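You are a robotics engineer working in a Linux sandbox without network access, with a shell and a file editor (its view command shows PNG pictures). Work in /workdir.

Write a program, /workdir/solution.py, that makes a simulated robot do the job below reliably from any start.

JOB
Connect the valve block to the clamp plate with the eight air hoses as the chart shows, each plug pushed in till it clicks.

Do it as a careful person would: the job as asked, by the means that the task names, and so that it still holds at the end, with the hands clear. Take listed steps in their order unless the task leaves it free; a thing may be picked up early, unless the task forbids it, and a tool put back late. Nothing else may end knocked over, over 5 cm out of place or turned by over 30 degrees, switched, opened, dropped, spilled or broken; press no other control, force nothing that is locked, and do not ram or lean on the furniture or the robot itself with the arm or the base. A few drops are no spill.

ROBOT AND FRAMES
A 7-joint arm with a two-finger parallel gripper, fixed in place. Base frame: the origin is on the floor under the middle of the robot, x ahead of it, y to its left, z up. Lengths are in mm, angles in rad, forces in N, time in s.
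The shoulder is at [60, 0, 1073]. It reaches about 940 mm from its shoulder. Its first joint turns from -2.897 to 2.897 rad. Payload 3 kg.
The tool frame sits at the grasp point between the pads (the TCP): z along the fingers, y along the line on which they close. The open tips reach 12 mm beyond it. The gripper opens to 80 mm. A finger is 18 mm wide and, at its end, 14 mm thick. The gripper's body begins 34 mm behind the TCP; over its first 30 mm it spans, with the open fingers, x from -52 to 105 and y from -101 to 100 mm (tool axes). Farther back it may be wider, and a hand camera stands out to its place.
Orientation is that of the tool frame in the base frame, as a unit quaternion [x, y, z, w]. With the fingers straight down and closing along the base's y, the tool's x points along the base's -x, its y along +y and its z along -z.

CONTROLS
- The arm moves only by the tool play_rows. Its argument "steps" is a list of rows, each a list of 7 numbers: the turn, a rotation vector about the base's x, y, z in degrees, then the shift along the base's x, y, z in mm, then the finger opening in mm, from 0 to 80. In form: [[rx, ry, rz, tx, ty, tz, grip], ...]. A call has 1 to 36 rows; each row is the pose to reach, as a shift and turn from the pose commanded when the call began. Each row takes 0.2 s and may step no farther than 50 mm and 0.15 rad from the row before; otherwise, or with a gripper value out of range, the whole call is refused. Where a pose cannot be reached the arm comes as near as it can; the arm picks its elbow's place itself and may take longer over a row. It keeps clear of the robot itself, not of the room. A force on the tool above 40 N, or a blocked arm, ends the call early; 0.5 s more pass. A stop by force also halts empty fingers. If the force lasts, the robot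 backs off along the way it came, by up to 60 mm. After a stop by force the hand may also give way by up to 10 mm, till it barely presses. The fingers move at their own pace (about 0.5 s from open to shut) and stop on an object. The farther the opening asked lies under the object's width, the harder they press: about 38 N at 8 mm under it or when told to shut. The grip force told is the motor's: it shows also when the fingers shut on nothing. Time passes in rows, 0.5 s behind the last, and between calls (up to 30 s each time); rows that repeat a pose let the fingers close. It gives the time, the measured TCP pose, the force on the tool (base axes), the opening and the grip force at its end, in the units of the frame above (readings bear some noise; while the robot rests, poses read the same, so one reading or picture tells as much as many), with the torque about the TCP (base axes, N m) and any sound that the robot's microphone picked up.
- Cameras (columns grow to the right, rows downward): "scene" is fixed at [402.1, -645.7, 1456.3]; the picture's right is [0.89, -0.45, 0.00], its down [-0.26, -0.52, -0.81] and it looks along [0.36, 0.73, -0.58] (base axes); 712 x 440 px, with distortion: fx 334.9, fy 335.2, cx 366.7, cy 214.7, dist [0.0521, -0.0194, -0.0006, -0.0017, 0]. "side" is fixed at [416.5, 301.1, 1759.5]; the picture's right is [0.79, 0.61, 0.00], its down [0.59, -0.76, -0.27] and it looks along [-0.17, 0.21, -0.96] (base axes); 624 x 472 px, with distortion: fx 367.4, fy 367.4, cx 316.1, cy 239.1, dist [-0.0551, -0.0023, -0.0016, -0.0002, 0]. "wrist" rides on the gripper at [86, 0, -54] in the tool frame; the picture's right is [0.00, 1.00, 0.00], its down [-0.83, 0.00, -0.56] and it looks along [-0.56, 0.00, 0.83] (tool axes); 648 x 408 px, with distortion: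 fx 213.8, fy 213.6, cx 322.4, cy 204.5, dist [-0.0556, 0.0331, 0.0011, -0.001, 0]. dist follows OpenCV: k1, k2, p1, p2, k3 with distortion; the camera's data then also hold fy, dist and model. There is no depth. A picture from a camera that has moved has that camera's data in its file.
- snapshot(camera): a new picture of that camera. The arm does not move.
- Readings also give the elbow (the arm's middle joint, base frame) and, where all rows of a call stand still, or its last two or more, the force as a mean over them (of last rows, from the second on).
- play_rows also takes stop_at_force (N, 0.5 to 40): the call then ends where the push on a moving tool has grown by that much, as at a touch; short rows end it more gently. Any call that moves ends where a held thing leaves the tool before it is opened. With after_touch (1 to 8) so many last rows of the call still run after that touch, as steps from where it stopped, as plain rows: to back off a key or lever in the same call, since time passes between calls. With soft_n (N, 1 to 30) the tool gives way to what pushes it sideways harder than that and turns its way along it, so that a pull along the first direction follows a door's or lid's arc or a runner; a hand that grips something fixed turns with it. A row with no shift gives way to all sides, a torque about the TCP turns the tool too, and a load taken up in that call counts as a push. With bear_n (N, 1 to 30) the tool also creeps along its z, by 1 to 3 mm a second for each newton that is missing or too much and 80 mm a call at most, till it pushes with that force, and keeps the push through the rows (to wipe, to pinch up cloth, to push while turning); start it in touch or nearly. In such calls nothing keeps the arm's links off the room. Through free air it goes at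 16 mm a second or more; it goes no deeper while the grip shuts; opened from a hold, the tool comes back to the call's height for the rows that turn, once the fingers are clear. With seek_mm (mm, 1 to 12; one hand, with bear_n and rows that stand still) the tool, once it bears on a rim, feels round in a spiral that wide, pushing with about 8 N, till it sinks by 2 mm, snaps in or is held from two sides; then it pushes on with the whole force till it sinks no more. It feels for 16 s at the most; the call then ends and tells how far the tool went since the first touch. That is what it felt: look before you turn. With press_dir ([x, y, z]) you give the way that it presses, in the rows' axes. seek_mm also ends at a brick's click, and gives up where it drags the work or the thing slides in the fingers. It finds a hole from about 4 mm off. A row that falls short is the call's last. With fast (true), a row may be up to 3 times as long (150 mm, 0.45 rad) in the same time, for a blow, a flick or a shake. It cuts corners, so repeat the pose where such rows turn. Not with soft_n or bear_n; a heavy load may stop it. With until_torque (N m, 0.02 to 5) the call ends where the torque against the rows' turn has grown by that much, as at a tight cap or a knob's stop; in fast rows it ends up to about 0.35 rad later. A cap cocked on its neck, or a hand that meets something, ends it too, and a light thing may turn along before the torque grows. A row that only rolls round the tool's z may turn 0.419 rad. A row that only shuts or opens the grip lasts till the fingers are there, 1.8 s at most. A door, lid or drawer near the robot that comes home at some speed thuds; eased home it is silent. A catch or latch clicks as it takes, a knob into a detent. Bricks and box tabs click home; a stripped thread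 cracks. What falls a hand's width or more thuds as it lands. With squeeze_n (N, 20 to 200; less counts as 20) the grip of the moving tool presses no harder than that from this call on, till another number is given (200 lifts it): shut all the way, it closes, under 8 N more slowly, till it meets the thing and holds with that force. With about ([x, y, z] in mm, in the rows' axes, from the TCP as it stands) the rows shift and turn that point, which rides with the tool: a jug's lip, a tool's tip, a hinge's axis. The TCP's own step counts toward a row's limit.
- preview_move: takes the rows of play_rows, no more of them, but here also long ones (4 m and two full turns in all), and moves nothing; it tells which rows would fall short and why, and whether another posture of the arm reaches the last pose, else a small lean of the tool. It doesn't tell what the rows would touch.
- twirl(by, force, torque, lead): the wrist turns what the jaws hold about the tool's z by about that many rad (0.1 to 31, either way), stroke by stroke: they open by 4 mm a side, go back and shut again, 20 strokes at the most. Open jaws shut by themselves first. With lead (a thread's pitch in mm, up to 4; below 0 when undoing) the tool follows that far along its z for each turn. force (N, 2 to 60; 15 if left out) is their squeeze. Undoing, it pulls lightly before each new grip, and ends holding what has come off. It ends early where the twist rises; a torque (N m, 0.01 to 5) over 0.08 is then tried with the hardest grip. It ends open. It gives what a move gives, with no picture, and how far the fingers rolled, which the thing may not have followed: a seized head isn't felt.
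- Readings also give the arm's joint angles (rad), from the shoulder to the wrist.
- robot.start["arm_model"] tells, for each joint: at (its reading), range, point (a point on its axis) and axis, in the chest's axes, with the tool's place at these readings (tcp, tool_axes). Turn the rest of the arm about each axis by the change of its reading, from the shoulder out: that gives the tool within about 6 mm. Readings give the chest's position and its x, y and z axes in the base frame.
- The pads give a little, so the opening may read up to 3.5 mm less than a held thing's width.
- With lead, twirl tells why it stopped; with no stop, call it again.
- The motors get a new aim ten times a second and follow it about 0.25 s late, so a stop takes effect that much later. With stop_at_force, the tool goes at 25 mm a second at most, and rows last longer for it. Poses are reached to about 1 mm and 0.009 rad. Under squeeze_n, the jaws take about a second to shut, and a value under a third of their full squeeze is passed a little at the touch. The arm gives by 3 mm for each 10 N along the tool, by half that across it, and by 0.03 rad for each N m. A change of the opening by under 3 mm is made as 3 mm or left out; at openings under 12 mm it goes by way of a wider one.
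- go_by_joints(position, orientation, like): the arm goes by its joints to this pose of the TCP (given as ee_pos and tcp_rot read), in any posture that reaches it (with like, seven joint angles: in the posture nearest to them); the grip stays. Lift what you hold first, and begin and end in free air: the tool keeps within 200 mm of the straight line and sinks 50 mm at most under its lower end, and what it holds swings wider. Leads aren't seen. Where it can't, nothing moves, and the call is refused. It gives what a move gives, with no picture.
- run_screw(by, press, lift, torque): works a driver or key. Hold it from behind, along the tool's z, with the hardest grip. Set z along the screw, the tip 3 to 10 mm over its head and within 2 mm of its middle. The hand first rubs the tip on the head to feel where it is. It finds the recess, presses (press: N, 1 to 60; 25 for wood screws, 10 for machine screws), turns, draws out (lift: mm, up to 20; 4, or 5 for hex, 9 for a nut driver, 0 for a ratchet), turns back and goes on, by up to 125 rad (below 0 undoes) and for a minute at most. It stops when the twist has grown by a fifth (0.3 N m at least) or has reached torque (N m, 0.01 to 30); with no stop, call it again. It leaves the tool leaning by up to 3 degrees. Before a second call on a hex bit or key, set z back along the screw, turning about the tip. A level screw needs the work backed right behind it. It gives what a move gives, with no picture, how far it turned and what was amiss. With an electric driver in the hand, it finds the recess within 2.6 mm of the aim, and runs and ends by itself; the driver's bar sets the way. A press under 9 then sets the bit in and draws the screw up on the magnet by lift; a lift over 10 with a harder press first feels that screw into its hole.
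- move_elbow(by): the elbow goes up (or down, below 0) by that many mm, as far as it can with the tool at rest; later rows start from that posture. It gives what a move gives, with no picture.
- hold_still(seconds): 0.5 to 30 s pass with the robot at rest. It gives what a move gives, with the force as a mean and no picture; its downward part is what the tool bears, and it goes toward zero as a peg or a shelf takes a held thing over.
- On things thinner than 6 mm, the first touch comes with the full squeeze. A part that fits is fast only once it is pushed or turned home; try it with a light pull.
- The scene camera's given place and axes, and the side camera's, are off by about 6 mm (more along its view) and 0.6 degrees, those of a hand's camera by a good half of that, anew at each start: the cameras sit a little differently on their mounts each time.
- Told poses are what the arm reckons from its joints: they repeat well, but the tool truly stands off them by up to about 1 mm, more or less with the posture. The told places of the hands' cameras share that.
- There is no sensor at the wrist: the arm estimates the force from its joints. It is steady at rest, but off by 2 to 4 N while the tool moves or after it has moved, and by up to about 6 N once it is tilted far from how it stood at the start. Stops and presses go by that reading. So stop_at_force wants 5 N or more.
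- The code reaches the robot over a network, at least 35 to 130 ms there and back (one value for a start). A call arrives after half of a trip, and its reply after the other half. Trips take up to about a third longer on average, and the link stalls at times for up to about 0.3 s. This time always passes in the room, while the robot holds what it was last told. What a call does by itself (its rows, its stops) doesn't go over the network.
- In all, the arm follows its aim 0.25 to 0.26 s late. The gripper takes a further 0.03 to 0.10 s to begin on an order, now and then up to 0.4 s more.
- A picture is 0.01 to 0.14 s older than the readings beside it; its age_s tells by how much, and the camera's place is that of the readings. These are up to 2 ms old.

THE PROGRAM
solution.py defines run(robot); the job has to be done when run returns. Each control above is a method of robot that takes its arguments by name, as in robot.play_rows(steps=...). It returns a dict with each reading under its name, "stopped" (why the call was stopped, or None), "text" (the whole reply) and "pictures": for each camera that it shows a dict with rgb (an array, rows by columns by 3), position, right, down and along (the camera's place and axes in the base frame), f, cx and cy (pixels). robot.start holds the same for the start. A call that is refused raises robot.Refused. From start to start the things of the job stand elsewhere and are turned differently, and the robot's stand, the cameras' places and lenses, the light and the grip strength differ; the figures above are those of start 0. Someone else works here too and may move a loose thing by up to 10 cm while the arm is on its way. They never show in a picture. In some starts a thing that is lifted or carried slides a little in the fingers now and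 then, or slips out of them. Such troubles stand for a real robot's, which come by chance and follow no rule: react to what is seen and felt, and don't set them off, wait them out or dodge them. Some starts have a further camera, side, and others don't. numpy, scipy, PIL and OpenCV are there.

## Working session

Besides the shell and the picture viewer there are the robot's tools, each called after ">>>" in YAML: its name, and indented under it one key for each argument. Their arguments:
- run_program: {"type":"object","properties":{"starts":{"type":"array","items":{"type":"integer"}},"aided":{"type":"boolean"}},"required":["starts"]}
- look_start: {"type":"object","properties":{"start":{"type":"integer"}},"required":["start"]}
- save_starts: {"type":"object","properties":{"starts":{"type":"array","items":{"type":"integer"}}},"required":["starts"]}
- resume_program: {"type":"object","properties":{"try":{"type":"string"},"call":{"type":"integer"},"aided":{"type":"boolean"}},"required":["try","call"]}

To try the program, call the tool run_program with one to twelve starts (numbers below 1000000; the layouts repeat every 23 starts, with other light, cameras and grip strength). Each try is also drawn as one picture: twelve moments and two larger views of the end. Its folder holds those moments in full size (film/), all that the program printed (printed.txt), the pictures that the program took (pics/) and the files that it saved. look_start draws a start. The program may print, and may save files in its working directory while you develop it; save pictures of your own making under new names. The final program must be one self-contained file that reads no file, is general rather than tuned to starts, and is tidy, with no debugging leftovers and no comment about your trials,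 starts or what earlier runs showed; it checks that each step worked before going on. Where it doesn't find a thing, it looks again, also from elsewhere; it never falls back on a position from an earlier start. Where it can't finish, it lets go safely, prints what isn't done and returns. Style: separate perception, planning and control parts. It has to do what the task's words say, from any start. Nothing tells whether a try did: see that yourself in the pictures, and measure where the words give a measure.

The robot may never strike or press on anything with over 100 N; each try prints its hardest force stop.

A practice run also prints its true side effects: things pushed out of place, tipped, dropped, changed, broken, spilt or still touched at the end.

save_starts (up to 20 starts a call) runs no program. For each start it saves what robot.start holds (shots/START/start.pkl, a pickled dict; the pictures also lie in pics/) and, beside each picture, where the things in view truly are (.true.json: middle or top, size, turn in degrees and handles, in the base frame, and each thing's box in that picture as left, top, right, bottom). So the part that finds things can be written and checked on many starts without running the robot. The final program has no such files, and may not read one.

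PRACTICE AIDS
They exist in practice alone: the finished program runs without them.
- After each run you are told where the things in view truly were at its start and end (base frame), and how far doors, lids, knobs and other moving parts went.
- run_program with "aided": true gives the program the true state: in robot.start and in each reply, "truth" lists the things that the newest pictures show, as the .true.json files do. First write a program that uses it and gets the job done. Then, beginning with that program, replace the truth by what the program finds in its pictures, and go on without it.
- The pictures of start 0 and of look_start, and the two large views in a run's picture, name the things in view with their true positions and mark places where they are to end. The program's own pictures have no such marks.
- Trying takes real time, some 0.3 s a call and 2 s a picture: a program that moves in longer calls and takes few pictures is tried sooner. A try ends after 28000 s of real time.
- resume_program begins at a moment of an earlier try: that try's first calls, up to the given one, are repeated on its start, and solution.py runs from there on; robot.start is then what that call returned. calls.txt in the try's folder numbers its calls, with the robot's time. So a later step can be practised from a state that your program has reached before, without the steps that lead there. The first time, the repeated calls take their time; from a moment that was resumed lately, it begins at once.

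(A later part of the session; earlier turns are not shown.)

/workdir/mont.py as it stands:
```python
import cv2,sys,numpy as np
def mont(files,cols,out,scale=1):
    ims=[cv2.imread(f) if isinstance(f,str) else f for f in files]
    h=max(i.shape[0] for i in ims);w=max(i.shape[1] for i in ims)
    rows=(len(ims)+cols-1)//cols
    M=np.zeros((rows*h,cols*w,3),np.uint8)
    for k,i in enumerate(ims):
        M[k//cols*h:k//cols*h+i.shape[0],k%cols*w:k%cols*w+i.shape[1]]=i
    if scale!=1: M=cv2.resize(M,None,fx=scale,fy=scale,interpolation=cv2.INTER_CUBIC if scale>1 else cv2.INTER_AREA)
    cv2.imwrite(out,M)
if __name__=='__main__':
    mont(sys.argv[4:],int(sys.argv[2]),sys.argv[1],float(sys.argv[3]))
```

>>> run_program:
  starts: [12,13,14,15,16,17,18,19,20,21,22]
  aided: true

```text
start 12: the program ran to its end; ended at 34 s after 26 calls; force stops 0; side effects: none; picture: runs/012_start12/film.png
truly, at the start (base frame, mm): blue air hose middle [540.0, 119.0, 744.0]; blue hose plug middle [340.0, 283.0, 747.0], turned -130.0 degrees; blue hose plug middle [726.0, -63.0, 747.0], turned -148.0 degrees; yellow air hose middle [492.0, 199.0, 744.0]; yellow hose plug middle [298.0, 373.0, 747.0], turned -149.0 degrees; yellow hose plug middle [685.0, 26.0, 747.0], turned -140.0 degrees; blue air hose middle [540.0, 215.0, 744.0]; blue hose plug middle [356.0, 399.0, 747.0], turned -135.0 degrees; blue hose plug middle [724.0, 31.0, 747.0], turned -136.0 degrees; yellow air hose middle [560.0, 235.0, 744.0]; yellow hose plug middle [376.0, 419.0, 747.0], turned -137.0 degrees; yellow hose plug middle [744.0, 51.0, 747.0], turned -136.0 degrees; blue air hose middle [580.0, 254.0, 744.0]; blue hose plug middle [396.0, 438.0, 747.0], turned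 -135.0 degrees; blue hose plug middle [764.0, 71.0, 747.0], turned -136.0 degrees; yellow air hose middle [676.0, 256.0, 744.0]
truly, at the end (base frame, mm): blue air hose middle [540.0, 119.0, 744.0]; blue hose plug middle [340.0, 283.0, 747.0], turned -130.0 degrees; blue hose plug middle [726.0, -63.0, 747.0], turned -148.0 degrees; yellow air hose middle [492.0, 199.0, 744.0]; yellow hose plug middle [298.0, 373.0, 747.0], turned -149.0 degrees; yellow hose plug middle [685.0, 26.0, 747.0], turned -140.0 degrees; blue air hose middle [540.0, 215.0, 744.0]; blue hose plug middle [356.0, 399.0, 747.0], turned -135.0 degrees; blue hose plug middle [724.0, 31.0, 747.0], turned -136.0 degrees; yellow air hose middle [560.0, 235.0, 744.0]; yellow hose plug middle [376.0, 419.0, 747.0], turned -137.0 degrees; yellow hose plug middle [744.0, 51.0, 747.0], turned -136.0 degrees; blue air hose middle [580.0, 254.0, 744.0]; blue hose plug middle [396.0, 438.0, 747.0], turned -135.0 degrees; blue hose plug middle [764.0, 71.0, 747.0], turned -136.0 degrees; yellow air hose middle [676.0, 256.0, 744.0]
wall 1798196211.3336594 1798196240.095452

start 13: the program ran to its end; ended at 33 s after 26 calls; force stops 0; side effects: none; picture: runs/012_start13/film.png
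truly, at the start (base frame, mm): blue air hose middle [371.0, 82.0, 744.0]; blue hose plug middle [187.0, 266.0, 747.0], turned -135.0 degrees; blue hose plug middle [555.0, -102.0, 747.0], turned -136.0 degrees; yellow air hose middle [414.0, 89.0, 744.0]; yellow hose plug middle [230.0, 273.0, 747.0], turned -137.0 degrees; yellow hose plug middle [598.0, -95.0, 747.0], turned -136.0 degrees; blue air hose middle [434.0, 109.0, 744.0]; blue hose plug middle [250.0, 293.0, 747.0], turned -135.0 degrees; blue hose plug middle [618.0, -75.0, 747.0], turned -136.0 degrees; yellow air hose middle [454.0, 129.0, 744.0]; yellow hose plug middle [270.0, 313.0, 747.0], turned -137.0 degrees; yellow hose plug middle [638.0, -55.0, 747.0], turned -136.0 degrees; blue air hose middle [474.0, 148.0, 744.0]; blue hose plug middle [290.0, 332.0, 747.0], turned -135.0 degrees; blue hose plug middle [658.0, -35.0, 747.0], turned -136.0 degrees; yellow air hose middle [617.0, 185.0, 744.0]
truly, at the end (base frame, mm): blue air hose middle [371.0, 82.0, 744.0]; blue hose plug middle [187.0, 266.0, 747.0], turned -135.0 degrees; blue hose plug middle [555.0, -102.0, 747.0], turned -136.0 degrees; yellow air hose middle [414.0, 89.0, 744.0]; yellow hose plug middle [230.0, 273.0, 747.0], turned -137.0 degrees; yellow hose plug middle [598.0, -95.0, 747.0], turned -136.0 degrees; blue air hose middle [434.0, 109.0, 744.0]; blue hose plug middle [250.0, 293.0, 747.0], turned -135.0 degrees; blue hose plug middle [618.0, -75.0, 747.0], turned -136.0 degrees; yellow air hose middle [454.0, 129.0, 744.0]; yellow hose plug middle [270.0, 313.0, 747.0], turned -137.0 degrees; yellow hose plug middle [638.0, -55.0, 747.0], turned -136.0 degrees; blue air hose middle [474.0, 148.0, 744.0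]; blue hose plug middle [290.0, 332.0, 747.0], turned -135.0 degrees; blue hose plug middle [658.0, -35.0, 747.0], turned -136.0 degrees; yellow air hose middle [617.0, 185.0, 744.0]
wall 1798196215.6605978 1798196242.9500408

start 14: the program ran to its end; ended at 32 s after 26 calls; force stops 0; side effects: none; picture: runs/012_start14/film.png
truly, at the start (base frame, mm): blue air hose middle [367.0, 155.0, 744.0]; blue hose plug middle [182.0, 337.0, 747.0], turned -135.0 degrees; blue hose plug middle [553.0, -27.0, 747.0], turned -136.0 degrees; yellow air hose middle [414.0, 160.0, 744.0]; yellow hose plug middle [230.0, 344.0, 747.0], turned -137.0 degrees; yellow hose plug middle [598.0, -24.0, 747.0], turned -136.0 degrees; blue air hose middle [434.0, 180.0, 744.0]; blue hose plug middle [250.0, 363.0, 747.0], turned -135.0 degrees; blue hose plug middle [618.0, -4.0, 747.0], turned -136.0 degrees; yellow air hose middle [454.0, 199.0, 744.0]; yellow hose plug middle [270.0, 383.0, 747.0], turned -137.0 degrees; yellow hose plug middle [638.0, 16.0, 747.0], turned -136.0 degrees; blue air hose middle [474.0, 219.0, 744.0]; blue hose plug middle [290.0, 403.0, 747.0], turned -135.0 degrees; blue hose plug middle [658.0, 35.0, 747.0], turned -136.0 degrees; yellow air hose middle [494.0, 239.0, 744.0]
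truly, at the end (base frame, mm): blue air hose middle [367.0, 155.0, 744.0]; blue hose plug middle [182.0, 337.0, 747.0], turned -135.0 degrees; blue hose plug middle [553.0, -27.0, 747.0], turned -136.0 degrees; yellow air hose middle [414.0, 160.0, 744.0]; yellow hose plug middle [230.0, 344.0, 747.0], turned -137.0 degrees; yellow hose plug middle [598.0, -24.0, 747.0], turned -136.0 degrees; blue air hose middle [434.0, 180.0, 744.0]; blue hose plug middle [250.0, 363.0, 747.0], turned -135.0 degrees; blue hose plug middle [618.0, -4.0, 747.0], turned -136.0 degrees; yellow air hose middle [454.0, 199.0, 744.0]; yellow hose plug middle [270.0, 383.0, 747.0], turned -137.0 degrees; yellow hose plug middle [638.0, 16.0, 747.0], turned -136.0 degrees; blue air hose middle [474.0, 219.0, 744.0]; blue hose plug middle [290.0, 403.0, 747.0], turned -135.0 degrees; blue hose plug middle [658.0, 35.0, 747.0], turned -136.0 degrees; yellow air hose middle [494.0, 239.0, 744.0]
wall 1798196212.8134773 1798196241.4188237

start 15: the program ran to its end; ended at 31 s after 26 calls; force stops 0; side effects: none; picture: runs/012_start15/film.png
truly, at the start (base frame, mm): blue air hose middle [260.0, 369.0, 744.0]; blue hose plug middle [0.0, 362.0, 747.0], turned -88.0 degrees; blue hose plug middle [520.0, 375.0, 747.0], turned -89.0 degrees; yellow air hose middle [280.0, 406.0, 744.0]; yellow hose plug middle [20.0, 406.0, 747.0], turned -92.0 degrees; yellow hose plug middle [540.0, 406.0, 747.0], turned -92.0 degrees; blue air hose middle [368.0, 486.0, 746.0]; blue hose plug middle [115.0, 429.0, 747.0], turned -73.0 degrees; blue hose plug middle [625.0, 527.0, 747.0], turned 96.0 degrees; yellow air hose middle [276.0, 469.0, 746.0]; yellow hose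 plug middle [17.0, 473.0, 747.0], turned 93.0 degrees; yellow hose plug middle [535.0, 443.0, 747.0], turned -98.0 degrees; blue air hose middle [280.0, 494.0, 744.0]; blue hose plug middle [21.0, 489.0, 747.0], turned -96.0 degrees; blue hose plug middle [539.0, 477.0, 747.0], turned -112.0 degrees; yellow air hose middle [270.0, 519.0, 744.0]
truly, at the end (base frame, mm): blue air hose middle [260.0, 369.0, 744.0]; blue hose plug middle [0.0, 362.0, 747.0], turned -88.0 degrees; blue hose plug middle [520.0, 375.0, 747.0], turned -89.0 degrees; yellow air hose middle [280.0, 406.0, 744.0]; yellow hose plug middle [20.0, 406.0, 747.0], turned -92.0 degrees; yellow hose plug middle [540.0, 406.0, 747.0], turned -92.0 degrees; blue air hose middle [368.0, 486.0, 746.0]; blue hose plug middle [115.0, 429.0, 747.0], turned -73.0 degrees; blue hose plug middle [625.0, 527.0, 747.0], turned 96.0 degrees; yellow air hose middle [276.0, 469.0, 746.0]; yellow hose plug middle [17.0, 473.0, 747.0], turned 93.0 degrees; yellow hose plug middle [535.0, 443.0, 747.0], turned -98.0 degrees; blue air hose middle [280.0, 494.0, 744.0]; blue hose plug middle [21.0, 489.0, 747.0], turned -96.0 degrees; blue hose plug middle [539.0, 477.0, 747.0], turned -112.0 degrees; yellow air hose middle [270.0, 519.0, 744.0]
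wall 1798196194.4519532 1798196223.1284285

start 16: the program ran to its end; ended at 32 s after 26 calls; force stops 0; side effects: none; picture: runs/012_start16/film.png
truly, at the start (base frame, mm): blue air hose middle [284.0, 366.0, 744.0]; blue hose plug middle [24.0, 355.0, 747.0], turned -88.0 degrees; blue hose plug middle [544.0, 376.0, 747.0], turned -89.0 degrees; yellow air hose middle [280.0, 406.0, 744.0]; yellow hose plug middle [20.0, 406.0, 747.0], turned -92.0 degrees; yellow hose plug middle [540.0, 406.0, 747.0], turned -91.0 degrees; blue air hose middle [280.0, 434.0, 744.0]; blue hose plug middle [20.0, 434.0, 747.0], turned -90.0 degrees; blue hose plug middle [540.0, 434.0, 747.0], turned -91.0 degrees; yellow air hose middle [280.0, 462.0, 744.0]; yellow hose plug middle [20.0, 462.0, 747.0], turned -92.0 degrees; yellow hose plug middle [540.0, 462.0, 747.0], turned -91.0 degrees; blue air hose middle [280.0, 490.0, 744.0]; blue hose plug middle [20.0, 490.0, 747.0], turned -90.0 degrees; blue hose plug middle [540.0, 490.0, 747.0], turned -91.0 degrees; yellow air hose middle [280.0, 518.0, 744.0]
truly, at the end (base frame, mm): blue air hose middle [284.0, 366.0, 744.0]; blue hose plug middle [24.0, 355.0, 747.0], turned -88.0 degrees; blue hose plug middle [544.0, 376.0, 747.0], turned -89.0 degrees; yellow air hose middle [280.0, 406.0, 744.0]; yellow hose plug middle [20.0, 406.0, 747.0], turned -92.0 degrees; yellow hose plug middle [540.0, 406.0, 747.0], turned -91.0 degrees; blue air hose middle [280.0, 434.0, 744.0]; blue hose plug middle [20.0, 434.0, 747.0], turned -90.0 degrees; blue hose plug middle [540.0, 434.0, 747.0], turned -91.0 degrees; yellow air hose middle [280.0, 462.0, 744.0]; yellow hose plug middle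 [20.0, 462.0, 747.0], turned -92.0 degrees; yellow hose plug middle [540.0, 462.0, 747.0], turned -91.0 degrees; blue air hose middle [280.0, 490.0, 744.0]; blue hose plug middle [20.0, 490.0, 747.0], turned -90.0 degrees; blue hose plug middle [540.0, 490.0, 747.0], turned -91.0 degrees; yellow air hose middle [280.0, 518.0, 744.0]
wall 1798196192.9863849 1798196223.9186058

start 17: the program ran to its end; ended at 30 s after 26 calls; force stops 0; side effects: none; picture: runs/012_start17/film.png
truly, at the start (base frame, mm): blue air hose middle [284.0, 369.0, 744.0]; blue hose plug middle [24.0, 366.0, 747.0], turned -89.0 degrees; blue hose plug middle [544.0, 372.0, 747.0], turned -90.0 degrees; yellow air hose middle [415.0, 435.0, 746.0]; yellow hose plug middle [158.0, 392.0, 747.0], turned -89.0 degrees; yellow hose plug middle [670.0, 484.0, 747.0], turned -82.0 degrees; blue air hose middle [312.0, 432.0, 744.0]; blue hose plug middle [52.0, 433.0, 747.0], turned -87.0 degrees; blue hose plug middle [571.0, 425.0, 747.0], turned -96.0 degrees; yellow air hose middle [323.0, 460.0, 745.0]; yellow hose plug middle [64.0, 461.0, 747.0], turned -110.0 degrees; yellow hose plug middle [582.0, 442.0, 748.0], turned -7.0 degrees; blue air hose middle [330.0, 490.0, 744.0]; blue hose plug middle [70.0, 490.0, 747.0], turned -90.0 degrees; blue hose plug middle [590.0, 490.0, 747.0], turned -91.0 degrees; yellow air hose middle [330.0, 518.0, 744.0]
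truly, at the end (base frame, mm): blue air hose middle [284.0, 369.0, 744.0]; blue hose plug middle [24.0, 366.0, 747.0], turned -89.0 degrees; blue hose plug middle [544.0, 372.0, 747.0], turned -90.0 degrees; yellow air hose middle [415.0, 435.0, 746.0]; yellow hose plug middle [158.0, 392.0, 747.0], turned -89.0 degrees; yellow hose plug middle [670.0, 484.0, 747.0], turned -82.0 degrees; blue air hose middle [312.0, 432.0, 744.0]; blue hose plug middle [52.0, 433.0, 747.0], turned -87.0 degrees; blue hose plug middle [571.0, 425.0, 747.0], turned -96.0 degrees; yellow air hose middle [323.0, 460.0, 745.0]; yellow hose plug middle [64.0, 461.0, 747.0], turned -110.0 degrees; yellow hose plug middle [582.0, 442.0, 748.0], turned -7.0 degrees; blue air hose middle [330.0, 490.0, 744.0]; blue hose plug middle [70.0, 490.0, 747.0], turned -90.0 degrees; blue hose plug middle [590.0, 490.0, 747.0], turned -91.0 degrees; yellow air hose middle [330.0, 518.0, 744.0]
wall 1798196166.8358784 1798196197.0700023

start 18: the program ran to its end; ended at 34 s after 26 calls; force stops 0; side effects: none; picture: runs/012_start18/film.png
truly, at the start (base frame, mm): blue air hose middle [201.0, 412.0, 744.0]; blue hose plug middle [-59.0, 415.0, 747.0], turned -91.0 degrees; blue hose plug middle [461.0, 408.0, 747.0], turned -92.0 degrees; yellow air hose middle [180.0, 456.0, 744.0]; yellow hose plug middle [-80.0, 456.0, 747.0], turned -92.0 degrees; yellow hose plug middle [440.0, 456.0, 747.0], turned -91.0 degrees; blue air hose middle [180.0, 484.0, 744.0]; blue hose plug middle [-80.0, 484.0, 747.0], turned -90.0 degrees; blue hose plug middle [440.0, 484.0, 747.0], turned -91.0 degrees; yellow air hose middle [244.0, 631.0, 744.0]; yellow hose plug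 middle [-16.0, 641.0, 747.0], turned -108.0 degrees; yellow hose plug middle [503.0, 614.0, 747.0], turned -107.0 degrees; blue air hose middle [180.0, 540.0, 744.0]; blue hose plug middle [-80.0, 540.0, 747.0], turned -90.0 degrees; blue hose plug middle [440.0, 540.0, 747.0], turned -91.0 degrees; yellow air hose middle [245.0, 569.0, 744.0]
truly, at the end (base frame, mm): blue air hose middle [201.0, 412.0, 744.0]; blue hose plug middle [-59.0, 415.0, 747.0], turned -91.0 degrees; blue hose plug middle [461.0, 408.0, 747.0], turned -92.0 degrees; yellow air hose middle [180.0, 456.0, 744.0]; yellow hose plug middle [-80.0, 456.0, 747.0], turned -92.0 degrees; yellow hose plug middle [440.0, 456.0, 747.0], turned -91.0 degrees; blue air hose middle [180.0, 484.0, 744.0]; blue hose plug middle [-80.0, 484.0, 747.0], turned -90.0 degrees; blue hose plug middle [440.0, 484.0, 747.0], turned -91.0 degrees; yellow air hose middle [244.0, 631.0, 744.0]; yellow hose plug middle [-16.0, 641.0, 747.0], turned -108.0 degrees; yellow hose plug middle [503.0, 614.0, 747.0], turned -107.0 degrees; blue air hose middle [180.0, 540.0, 744.0]; blue hose plug middle [-80.0, 540.0, 747.0], turned -90.0 degrees; blue hose plug middle [440.0, 540.0, 747.0], turned -91.0 degrees; yellow air hose middle [245.0, 569.0, 744.0]
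wall 1798196166.85681 1798196200.7447133

start 19: the program ran to its end; ended at 31 s after 26 calls; force stops 0; side effects: none; picture: runs/012_start19/film.png
truly, at the start (base frame, mm): blue air hose middle [296.0, 319.0, 744.0]; blue hose plug middle [36.0, 313.0, 747.0], turned -89.0 degrees; blue hose plug middle [556.0, 326.0, 747.0], turned -90.0 degrees; yellow air hose middle [280.0, 356.0, 744.0]; yellow hose plug middle [20.0, 356.0, 747.0], turned -92.0 degrees; yellow hose plug middle [540.0, 356.0, 747.0], turned -91.0 degrees; blue air hose middle [388.0, 477.0, 747.0]; blue hose plug middle [141.0, 420.0, 747.0], turned 113.0 degrees; blue hose plug middle [642.0, 456.0, 748.0], turned -100.0 degrees; yellow air hose middle [251.0, 405.0, 744.0]; yellow hose plug middle [-9.0, 408.0, 747.0], turned -114.0 degrees; yellow hose plug middle [511.0, 402.0, 747.0], turned -101.0 degrees; blue air hose middle [280.0, 440.0, 744.0]; blue hose plug middle [20.0, 440.0, 747.0], turned -99.0 degrees; blue hose plug middle [540.0, 440.0, 747.0], turned -112.0 degrees; yellow air hose middle [280.0, 468.0, 744.0]
truly, at the end (base frame, mm): blue air hose middle [296.0, 319.0, 744.0]; blue hose plug middle [36.0, 313.0, 747.0], turned -89.0 degrees; blue hose plug middle [556.0, 326.0, 747.0], turned -90.0 degrees; yellow air hose middle [280.0, 356.0, 744.0]; yellow hose plug middle [20.0, 356.0, 747.0], turned -92.0 degrees; yellow hose plug middle [540.0, 356.0, 747.0], turned -91.0 degrees; blue air hose middle [388.0, 477.0, 747.0]; blue hose plug middle [141.0, 420.0, 747.0], turned 113.0 degrees; blue hose plug middle [642.0, 456.0, 748.0], turned -100.0 degrees; yellow air hose middle [251.0, 405.0, 744.0]; yellow hose plug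 middle [-9.0, 408.0, 747.0], turned -114.0 degrees; yellow hose plug middle [511.0, 402.0, 747.0], turned -101.0 degrees; blue air hose middle [280.0, 440.0, 744.0]; blue hose plug middle [20.0, 440.0, 747.0], turned -99.0 degrees; blue hose plug middle [540.0, 440.0, 747.0], turned -112.0 degrees; yellow air hose middle [280.0, 468.0, 744.0]
wall 1798196190.3019674 1798196220.3940225

start 20: the program ran to its end; ended at 32 s after 26 calls; force stops 0; side effects: none; picture: runs/012_start20/film.png
truly, at the start (base frame, mm): blue air hose middle [280.0, 378.0, 744.0]; blue hose plug middle [20.0, 378.0, 747.0], turned -90.0 degrees; blue hose plug middle [540.0, 378.0, 747.0], turned -91.0 degrees; yellow air hose middle [348.0, 402.0, 744.0]; yellow hose plug middle [88.0, 399.0, 747.0], turned -92.0 degrees; yellow hose plug middle [608.0, 405.0, 747.0], turned -91.0 degrees; blue air hose middle [268.0, 430.0, 744.0]; blue hose plug middle [8.0, 433.0, 747.0], turned -91.0 degrees; blue hose plug middle [528.0, 429.0, 747.0], turned -92.0 degrees; yellow air hose middle [280.0, 462.0, 744.0]; yellow hose plug middle [20.0, 462.0, 747.0], turned -92.0 degrees; yellow hose plug middle [540.0, 462.0, 747.0], turned -91.0 degrees; blue air hose middle [280.0, 490.0, 744.0]; blue hose plug middle [20.0, 490.0, 747.0], turned -90.0 degrees; blue hose plug middle [540.0, 490.0, 747.0], turned -91.0 degrees; yellow air hose middle [280.0, 518.0, 744.0]
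truly, at the end (base frame, mm): blue air hose middle [280.0, 378.0, 744.0]; blue hose plug middle [20.0, 378.0, 747.0], turned -90.0 degrees; blue hose plug middle [540.0, 378.0, 747.0], turned -91.0 degrees; yellow air hose middle [348.0, 402.0, 744.0]; yellow hose plug middle [88.0, 399.0, 747.0], turned -92.0 degrees; yellow hose plug middle [608.0, 405.0, 747.0], turned -91.0 degrees; blue air hose middle [268.0, 430.0, 744.0]; blue hose plug middle [8.0, 433.0, 747.0], turned -91.0 degrees; blue hose plug middle [528.0, 429.0, 747.0], turned -92.0 degrees; yellow air hose middle [280.0, 462.0, 744.0]; yellow hose plug middle [20.0, 462.0, 747.0], turned -92.0 degrees; yellow hose plug middle [540.0, 462.0, 747.0], turned -91.0 degrees; blue air hose middle [280.0, 490.0, 744.0]; blue hose plug middle [20.0, 490.0, 747.0], turned -90.0 degrees; blue hose plug middle [540.0, 490.0, 747.0], turned -91.0 degrees; yellow air hose middle [280.0, 518.0, 744.0]
wall 1798196165.788626 1798196197.4570973

start 21: the program ran to its end; ended at 31 s after 26 calls; force stops 0; side effects: none; picture: runs/012_start21/film.png
truly, at the start (base frame, mm): blue air hose middle [278.0, 415.0, 744.0]; blue hose plug middle [18.0, 414.0, 747.0], turned -90.0 degrees; blue hose plug middle [538.0, 417.0, 747.0], turned -91.0 degrees; yellow air hose middle [285.0, 454.0, 744.0]; yellow hose plug middle [25.0, 453.0, 747.0], turned -93.0 degrees; yellow hose plug middle [545.0, 455.0, 747.0], turned -92.0 degrees; blue air hose middle [280.0, 484.0, 744.0]; blue hose plug middle [20.0, 484.0, 747.0], turned -90.0 degrees; blue hose plug middle [540.0, 484.0, 747.0], turned -91.0 degrees; yellow air hose middle [280.0, 512.0, 744.0]; yellow hose plug middle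 [20.0, 512.0, 747.0], turned -92.0 degrees; yellow hose plug middle [540.0, 512.0, 747.0], turned -91.0 degrees; blue air hose middle [280.0, 540.0, 744.0]; blue hose plug middle [20.0, 540.0, 747.0], turned -90.0 degrees; blue hose plug middle [540.0, 540.0, 747.0], turned -91.0 degrees; yellow air hose middle [280.0, 568.0, 744.0]
truly, at the end (base frame, mm): blue air hose middle [278.0, 415.0, 744.0]; blue hose plug middle [18.0, 414.0, 747.0], turned -90.0 degrees; blue hose plug middle [538.0, 417.0, 747.0], turned -91.0 degrees; yellow air hose middle [285.0, 454.0, 744.0]; yellow hose plug middle [25.0, 453.0, 747.0], turned -93.0 degrees; yellow hose plug middle [545.0, 455.0, 747.0], turned -92.0 degrees; blue air hose middle [280.0, 484.0, 744.0]; blue hose plug middle [20.0, 484.0, 747.0], turned -90.0 degrees; blue hose plug middle [540.0, 484.0, 747.0], turned -91.0 degrees; yellow air hose middle [280.0, 512.0, 744.0]; yellow hose plug middle [20.0, 512.0, 747.0], turned -92.0 degrees; yellow hose plug middle [540.0, 512.0, 747.0], turned -91.0 degrees; blue air hose middle [280.0, 540.0, 744.0]; blue hose plug middle [20.0, 540.0, 747.0], turned -90.0 degrees; blue hose plug middle [540.0, 540.0, 747.0], turned -91.0 degrees; yellow air hose middle [280.0, 568.0, 744.0]
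wall 1798196195.9638636 1798196227.198418

start 22: the program ran to its end; ended at 30 s after 26 calls; force stops 0; side effects: none; picture: runs/012_start22/film.png
truly, at the start (base frame, mm): blue air hose middle [333.0, 368.0, 744.0]; blue hose plug middle [74.0, 373.0, 747.0], turned -91.0 degrees; blue hose plug middle [593.0, 363.0, 747.0], turned -92.0 degrees; yellow air hose middle [406.0, 436.0, 744.0]; yellow hose plug middle [150.0, 395.0, 747.0], turned 142.0 degrees; yellow hose plug middle [662.0, 480.0, 747.0], turned -83.0 degrees; blue air hose middle [400.0, 445.0, 746.0]; blue hose plug middle [141.0, 442.0, 747.0], turned -83.0 degrees; blue hose plug middle [660.0, 436.0, 747.0], turned 90.0 degrees; yellow air hose middle [324.0, 460.0, 745.0]; yellow hose plug middle [64.0, 461.0, 747.0], turned 100.0 degrees; yellow hose plug middle [583.0, 449.0, 748.0], turned -7.0 degrees; blue air hose middle [330.0, 490.0, 744.0]; blue hose plug middle [70.0, 490.0, 747.0], turned -90.0 degrees; blue hose plug middle [590.0, 490.0, 747.0], turned -91.0 degrees; yellow air hose middle [330.0, 518.0, 744.0]
truly, at the end (base frame, mm): blue air hose middle [333.0, 368.0, 744.0]; blue hose plug middle [74.0, 373.0, 747.0], turned -91.0 degrees; blue hose plug middle [593.0, 363.0, 747.0], turned -92.0 degrees; yellow air hose middle [406.0, 436.0, 744.0]; yellow hose plug middle [150.0, 395.0, 747.0], turned 142.0 degrees; yellow hose plug middle [662.0, 480.0, 747.0], turned -83.0 degrees; blue air hose middle [400.0, 445.0, 746.0]; blue hose plug middle [141.0, 442.0, 747.0], turned -83.0 degrees; blue hose plug middle [660.0, 436.0, 747.0], turned 90.0 degrees; yellow air hose middle [324.0, 460.0, 745.0]; yellow hose plug middle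 [64.0, 461.0, 747.0], turned 100.0 degrees; yellow hose plug middle [583.0, 449.0, 748.0], turned -7.0 degrees; blue air hose middle [330.0, 490.0, 744.0]; blue hose plug middle [70.0, 490.0, 747.0], turned -90.0 degrees; blue hose plug middle [590.0, 490.0, 747.0], turned -91.0 degrees; yellow air hose middle [330.0, 518.0, 744.0]
wall 1798196166.6408443 1798196197.6146939
```

```bash
cd /workdir; mkdir -p sv; for s in $(seq 0 22); do d=$(ls -d runs/01[12]_start$s); ln -sfn ../$d sv/$s; done; ls sv/3/pics/*wrist.png; python3 - <<'E'
import glob
from mont import mont
import cv2
F=lambda s:sorted(glob.glob(f'sv/{s}/pics/*wrist.png'))
mont([cv2.imread(F(s)[2])[20:300,60:600] for s in range(23)],4,'v/a.png',.92)
E
```

```text
sv/3/pics/000_wrist.png
sv/3/pics/002_wrist.png
sv/3/pics/004_wrist.png
sv/3/pics/007_wrist.png
sv/3/pics/009_wrist.png
sv/3/pics/011_wrist.png
sv/3/pics/014_wrist.png
sv/3/pics/016_wrist.png
sv/3/pics/019_wrist.png
sv/3/pics/021_wrist.png
sv/3/pics/023_wrist.png
sv/3/pics/026_wrist.png
sv/3/pics/028_wrist.png
sv/3/pics/030_wrist.png
```

View /workdir/v/a.png

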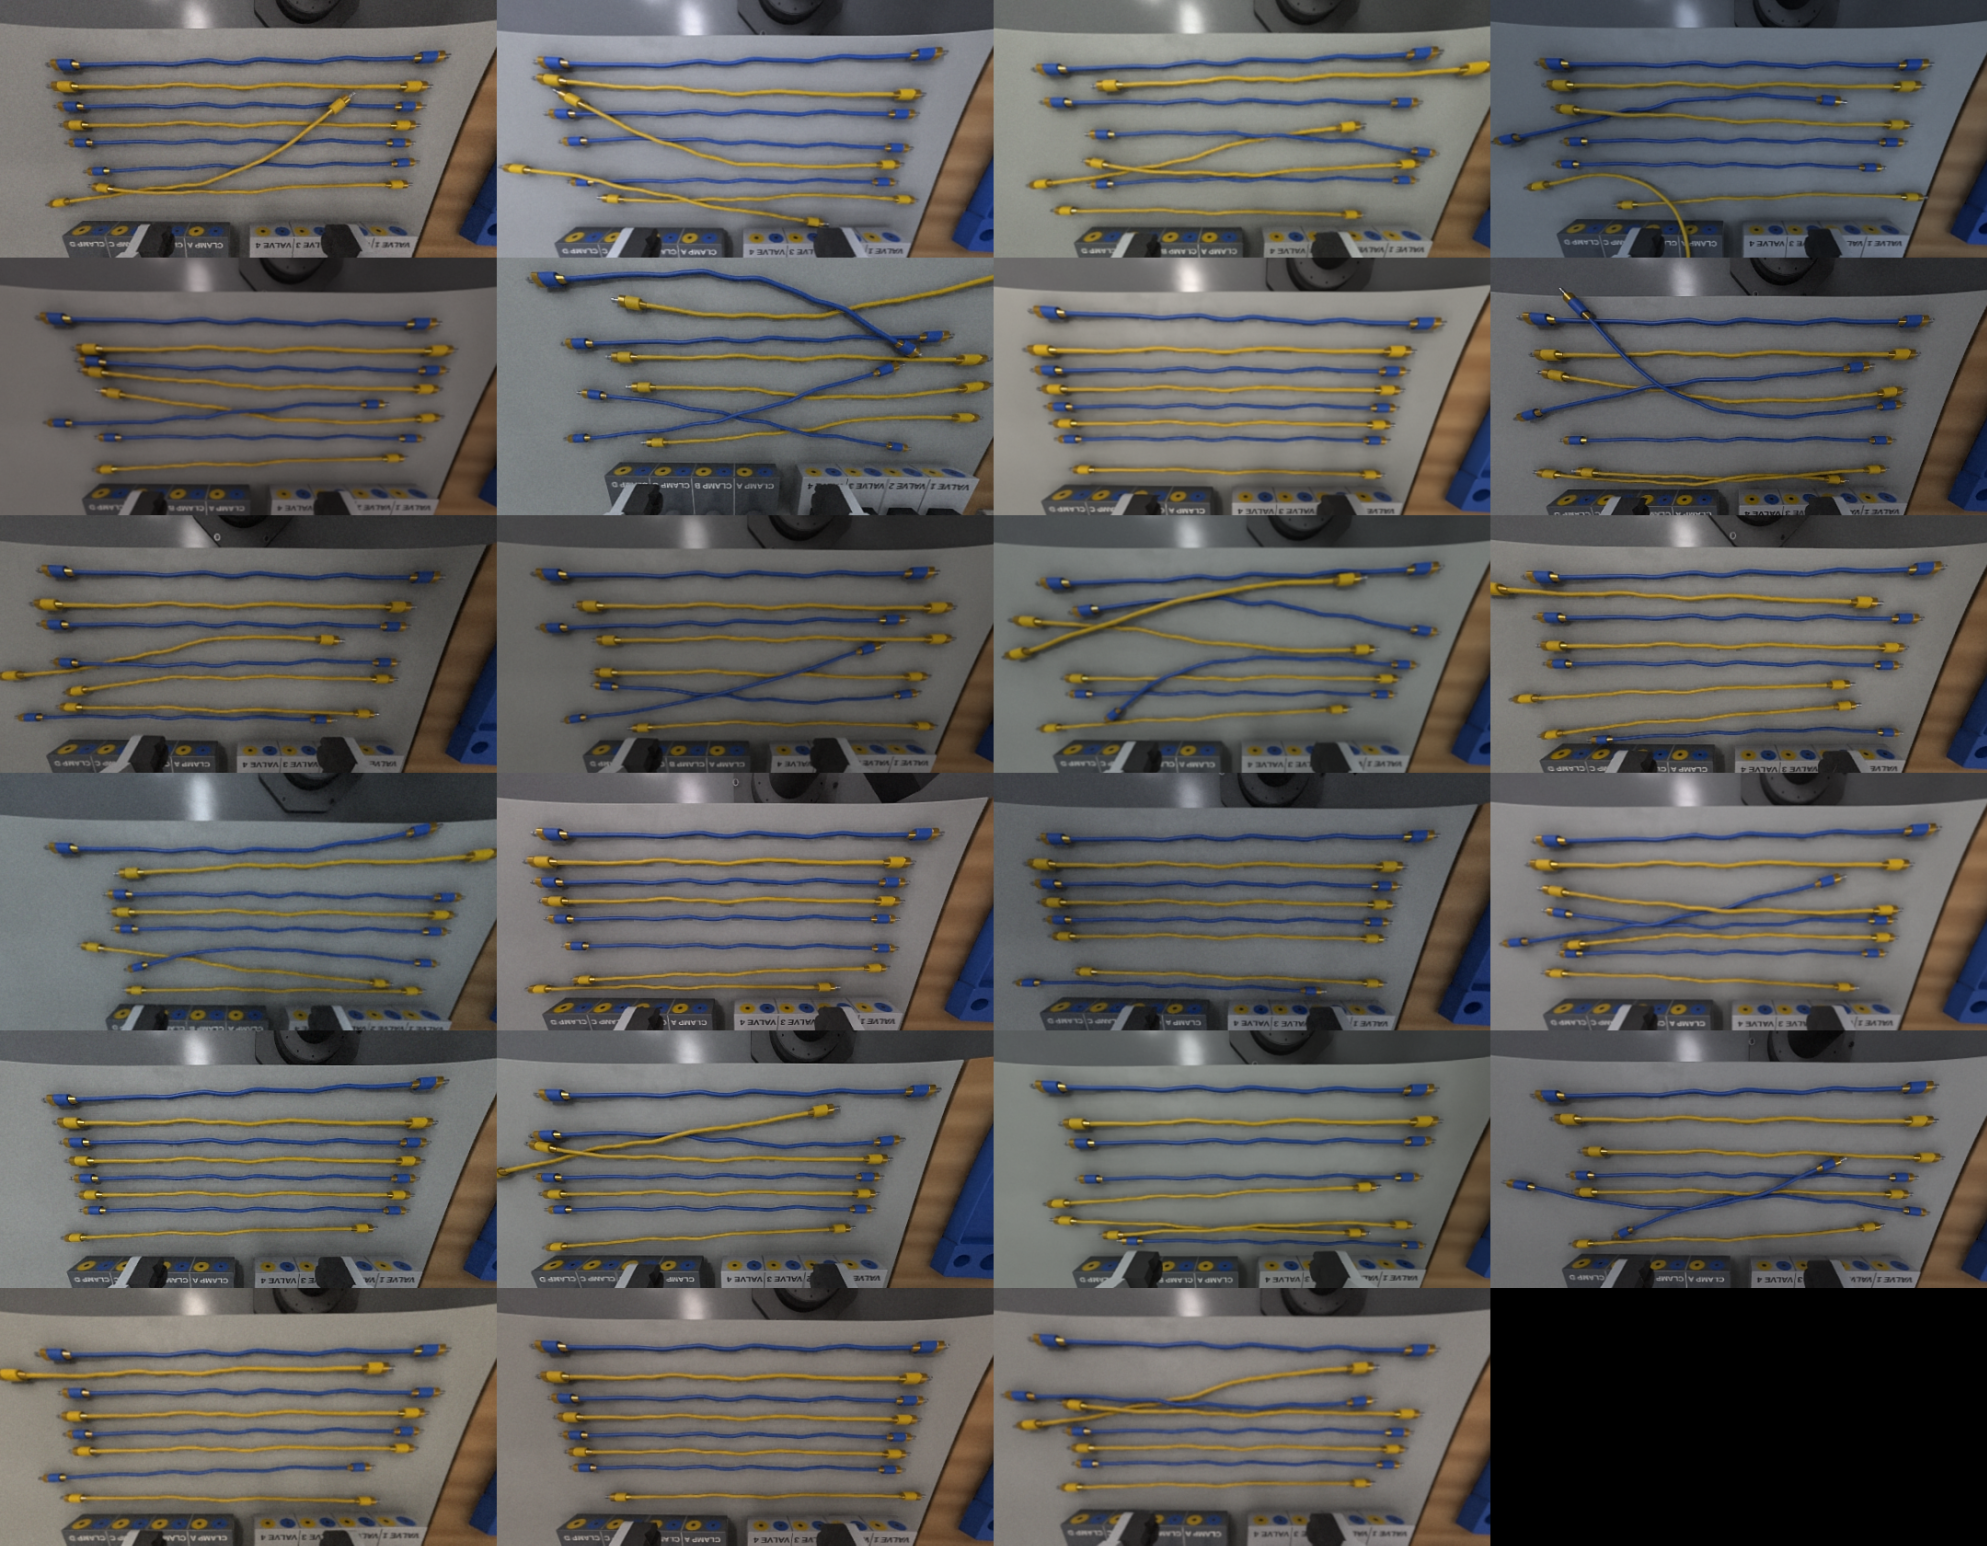

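```bash
cd /workdir; python3 - <<'E'
import glob,cv2,numpy as np
from mont import mont
F=lambda s:sorted(glob.glob(f'sv/{s}/pics/*wrist.png'))
ims=[]
for s in [0,1,3,4,12,14,20,21]:
    H=np.zeros((300,400))
    for k in (2,8+1,5):
        f=cv2.GaussianBlur(cv2.imread(F(s)[k])[...,::-1].astype(np.float32),(0,0),.7)
        m=np.median(f[:260].reshape(-1,3),0); f=f/m; t=f.sum(-1)+.15
        a=((f[...,0]+f[...,1])/2-f[...,2])/t*2; b=(f[...,0]-f[...,1])/t*2
        H+=np.histogram2d(b.ravel(),a.ravel(),bins=(300,400),range=((-.6,.6),(-1.2,1.2)))[0]
    im=cv2.applyColorMap(np.clip(np.log1p(H)*50,0,255).astype(np.uint8),cv2.COLORMAP_INFERNO)
    im[::50]=80; im[:,np.arange(0,400,33.333).astype(int)]=80
    ims.append(im); print(s,m)
mont(ims,4,'v/a.png')
mont([F(s)[1] for s in [0,1,3,5,14,17]],3,'v/b.png',.8)
cv2.imwrite('v/a.png',np.vstack([cv2.imread('v/a.png')[:,:1555],cv2.imread('v/b.png')[:,:1555]]))
E
```

```text
0 [106.21217  100.845566  98.6971  ]
1 [132.54196 132.3964  135.43265]
3 [ 88.394844  95.08513  106.29906 ]
4 [89.00244 83.58307 82.39322]
12 [92.65092  97.249176 99.973816]
14 [88.17546  89.335625 91.81239 ]
20 [122.14143 114.29503 103.64103]
21 [112.808334 104.80258  100.99039 ]
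```

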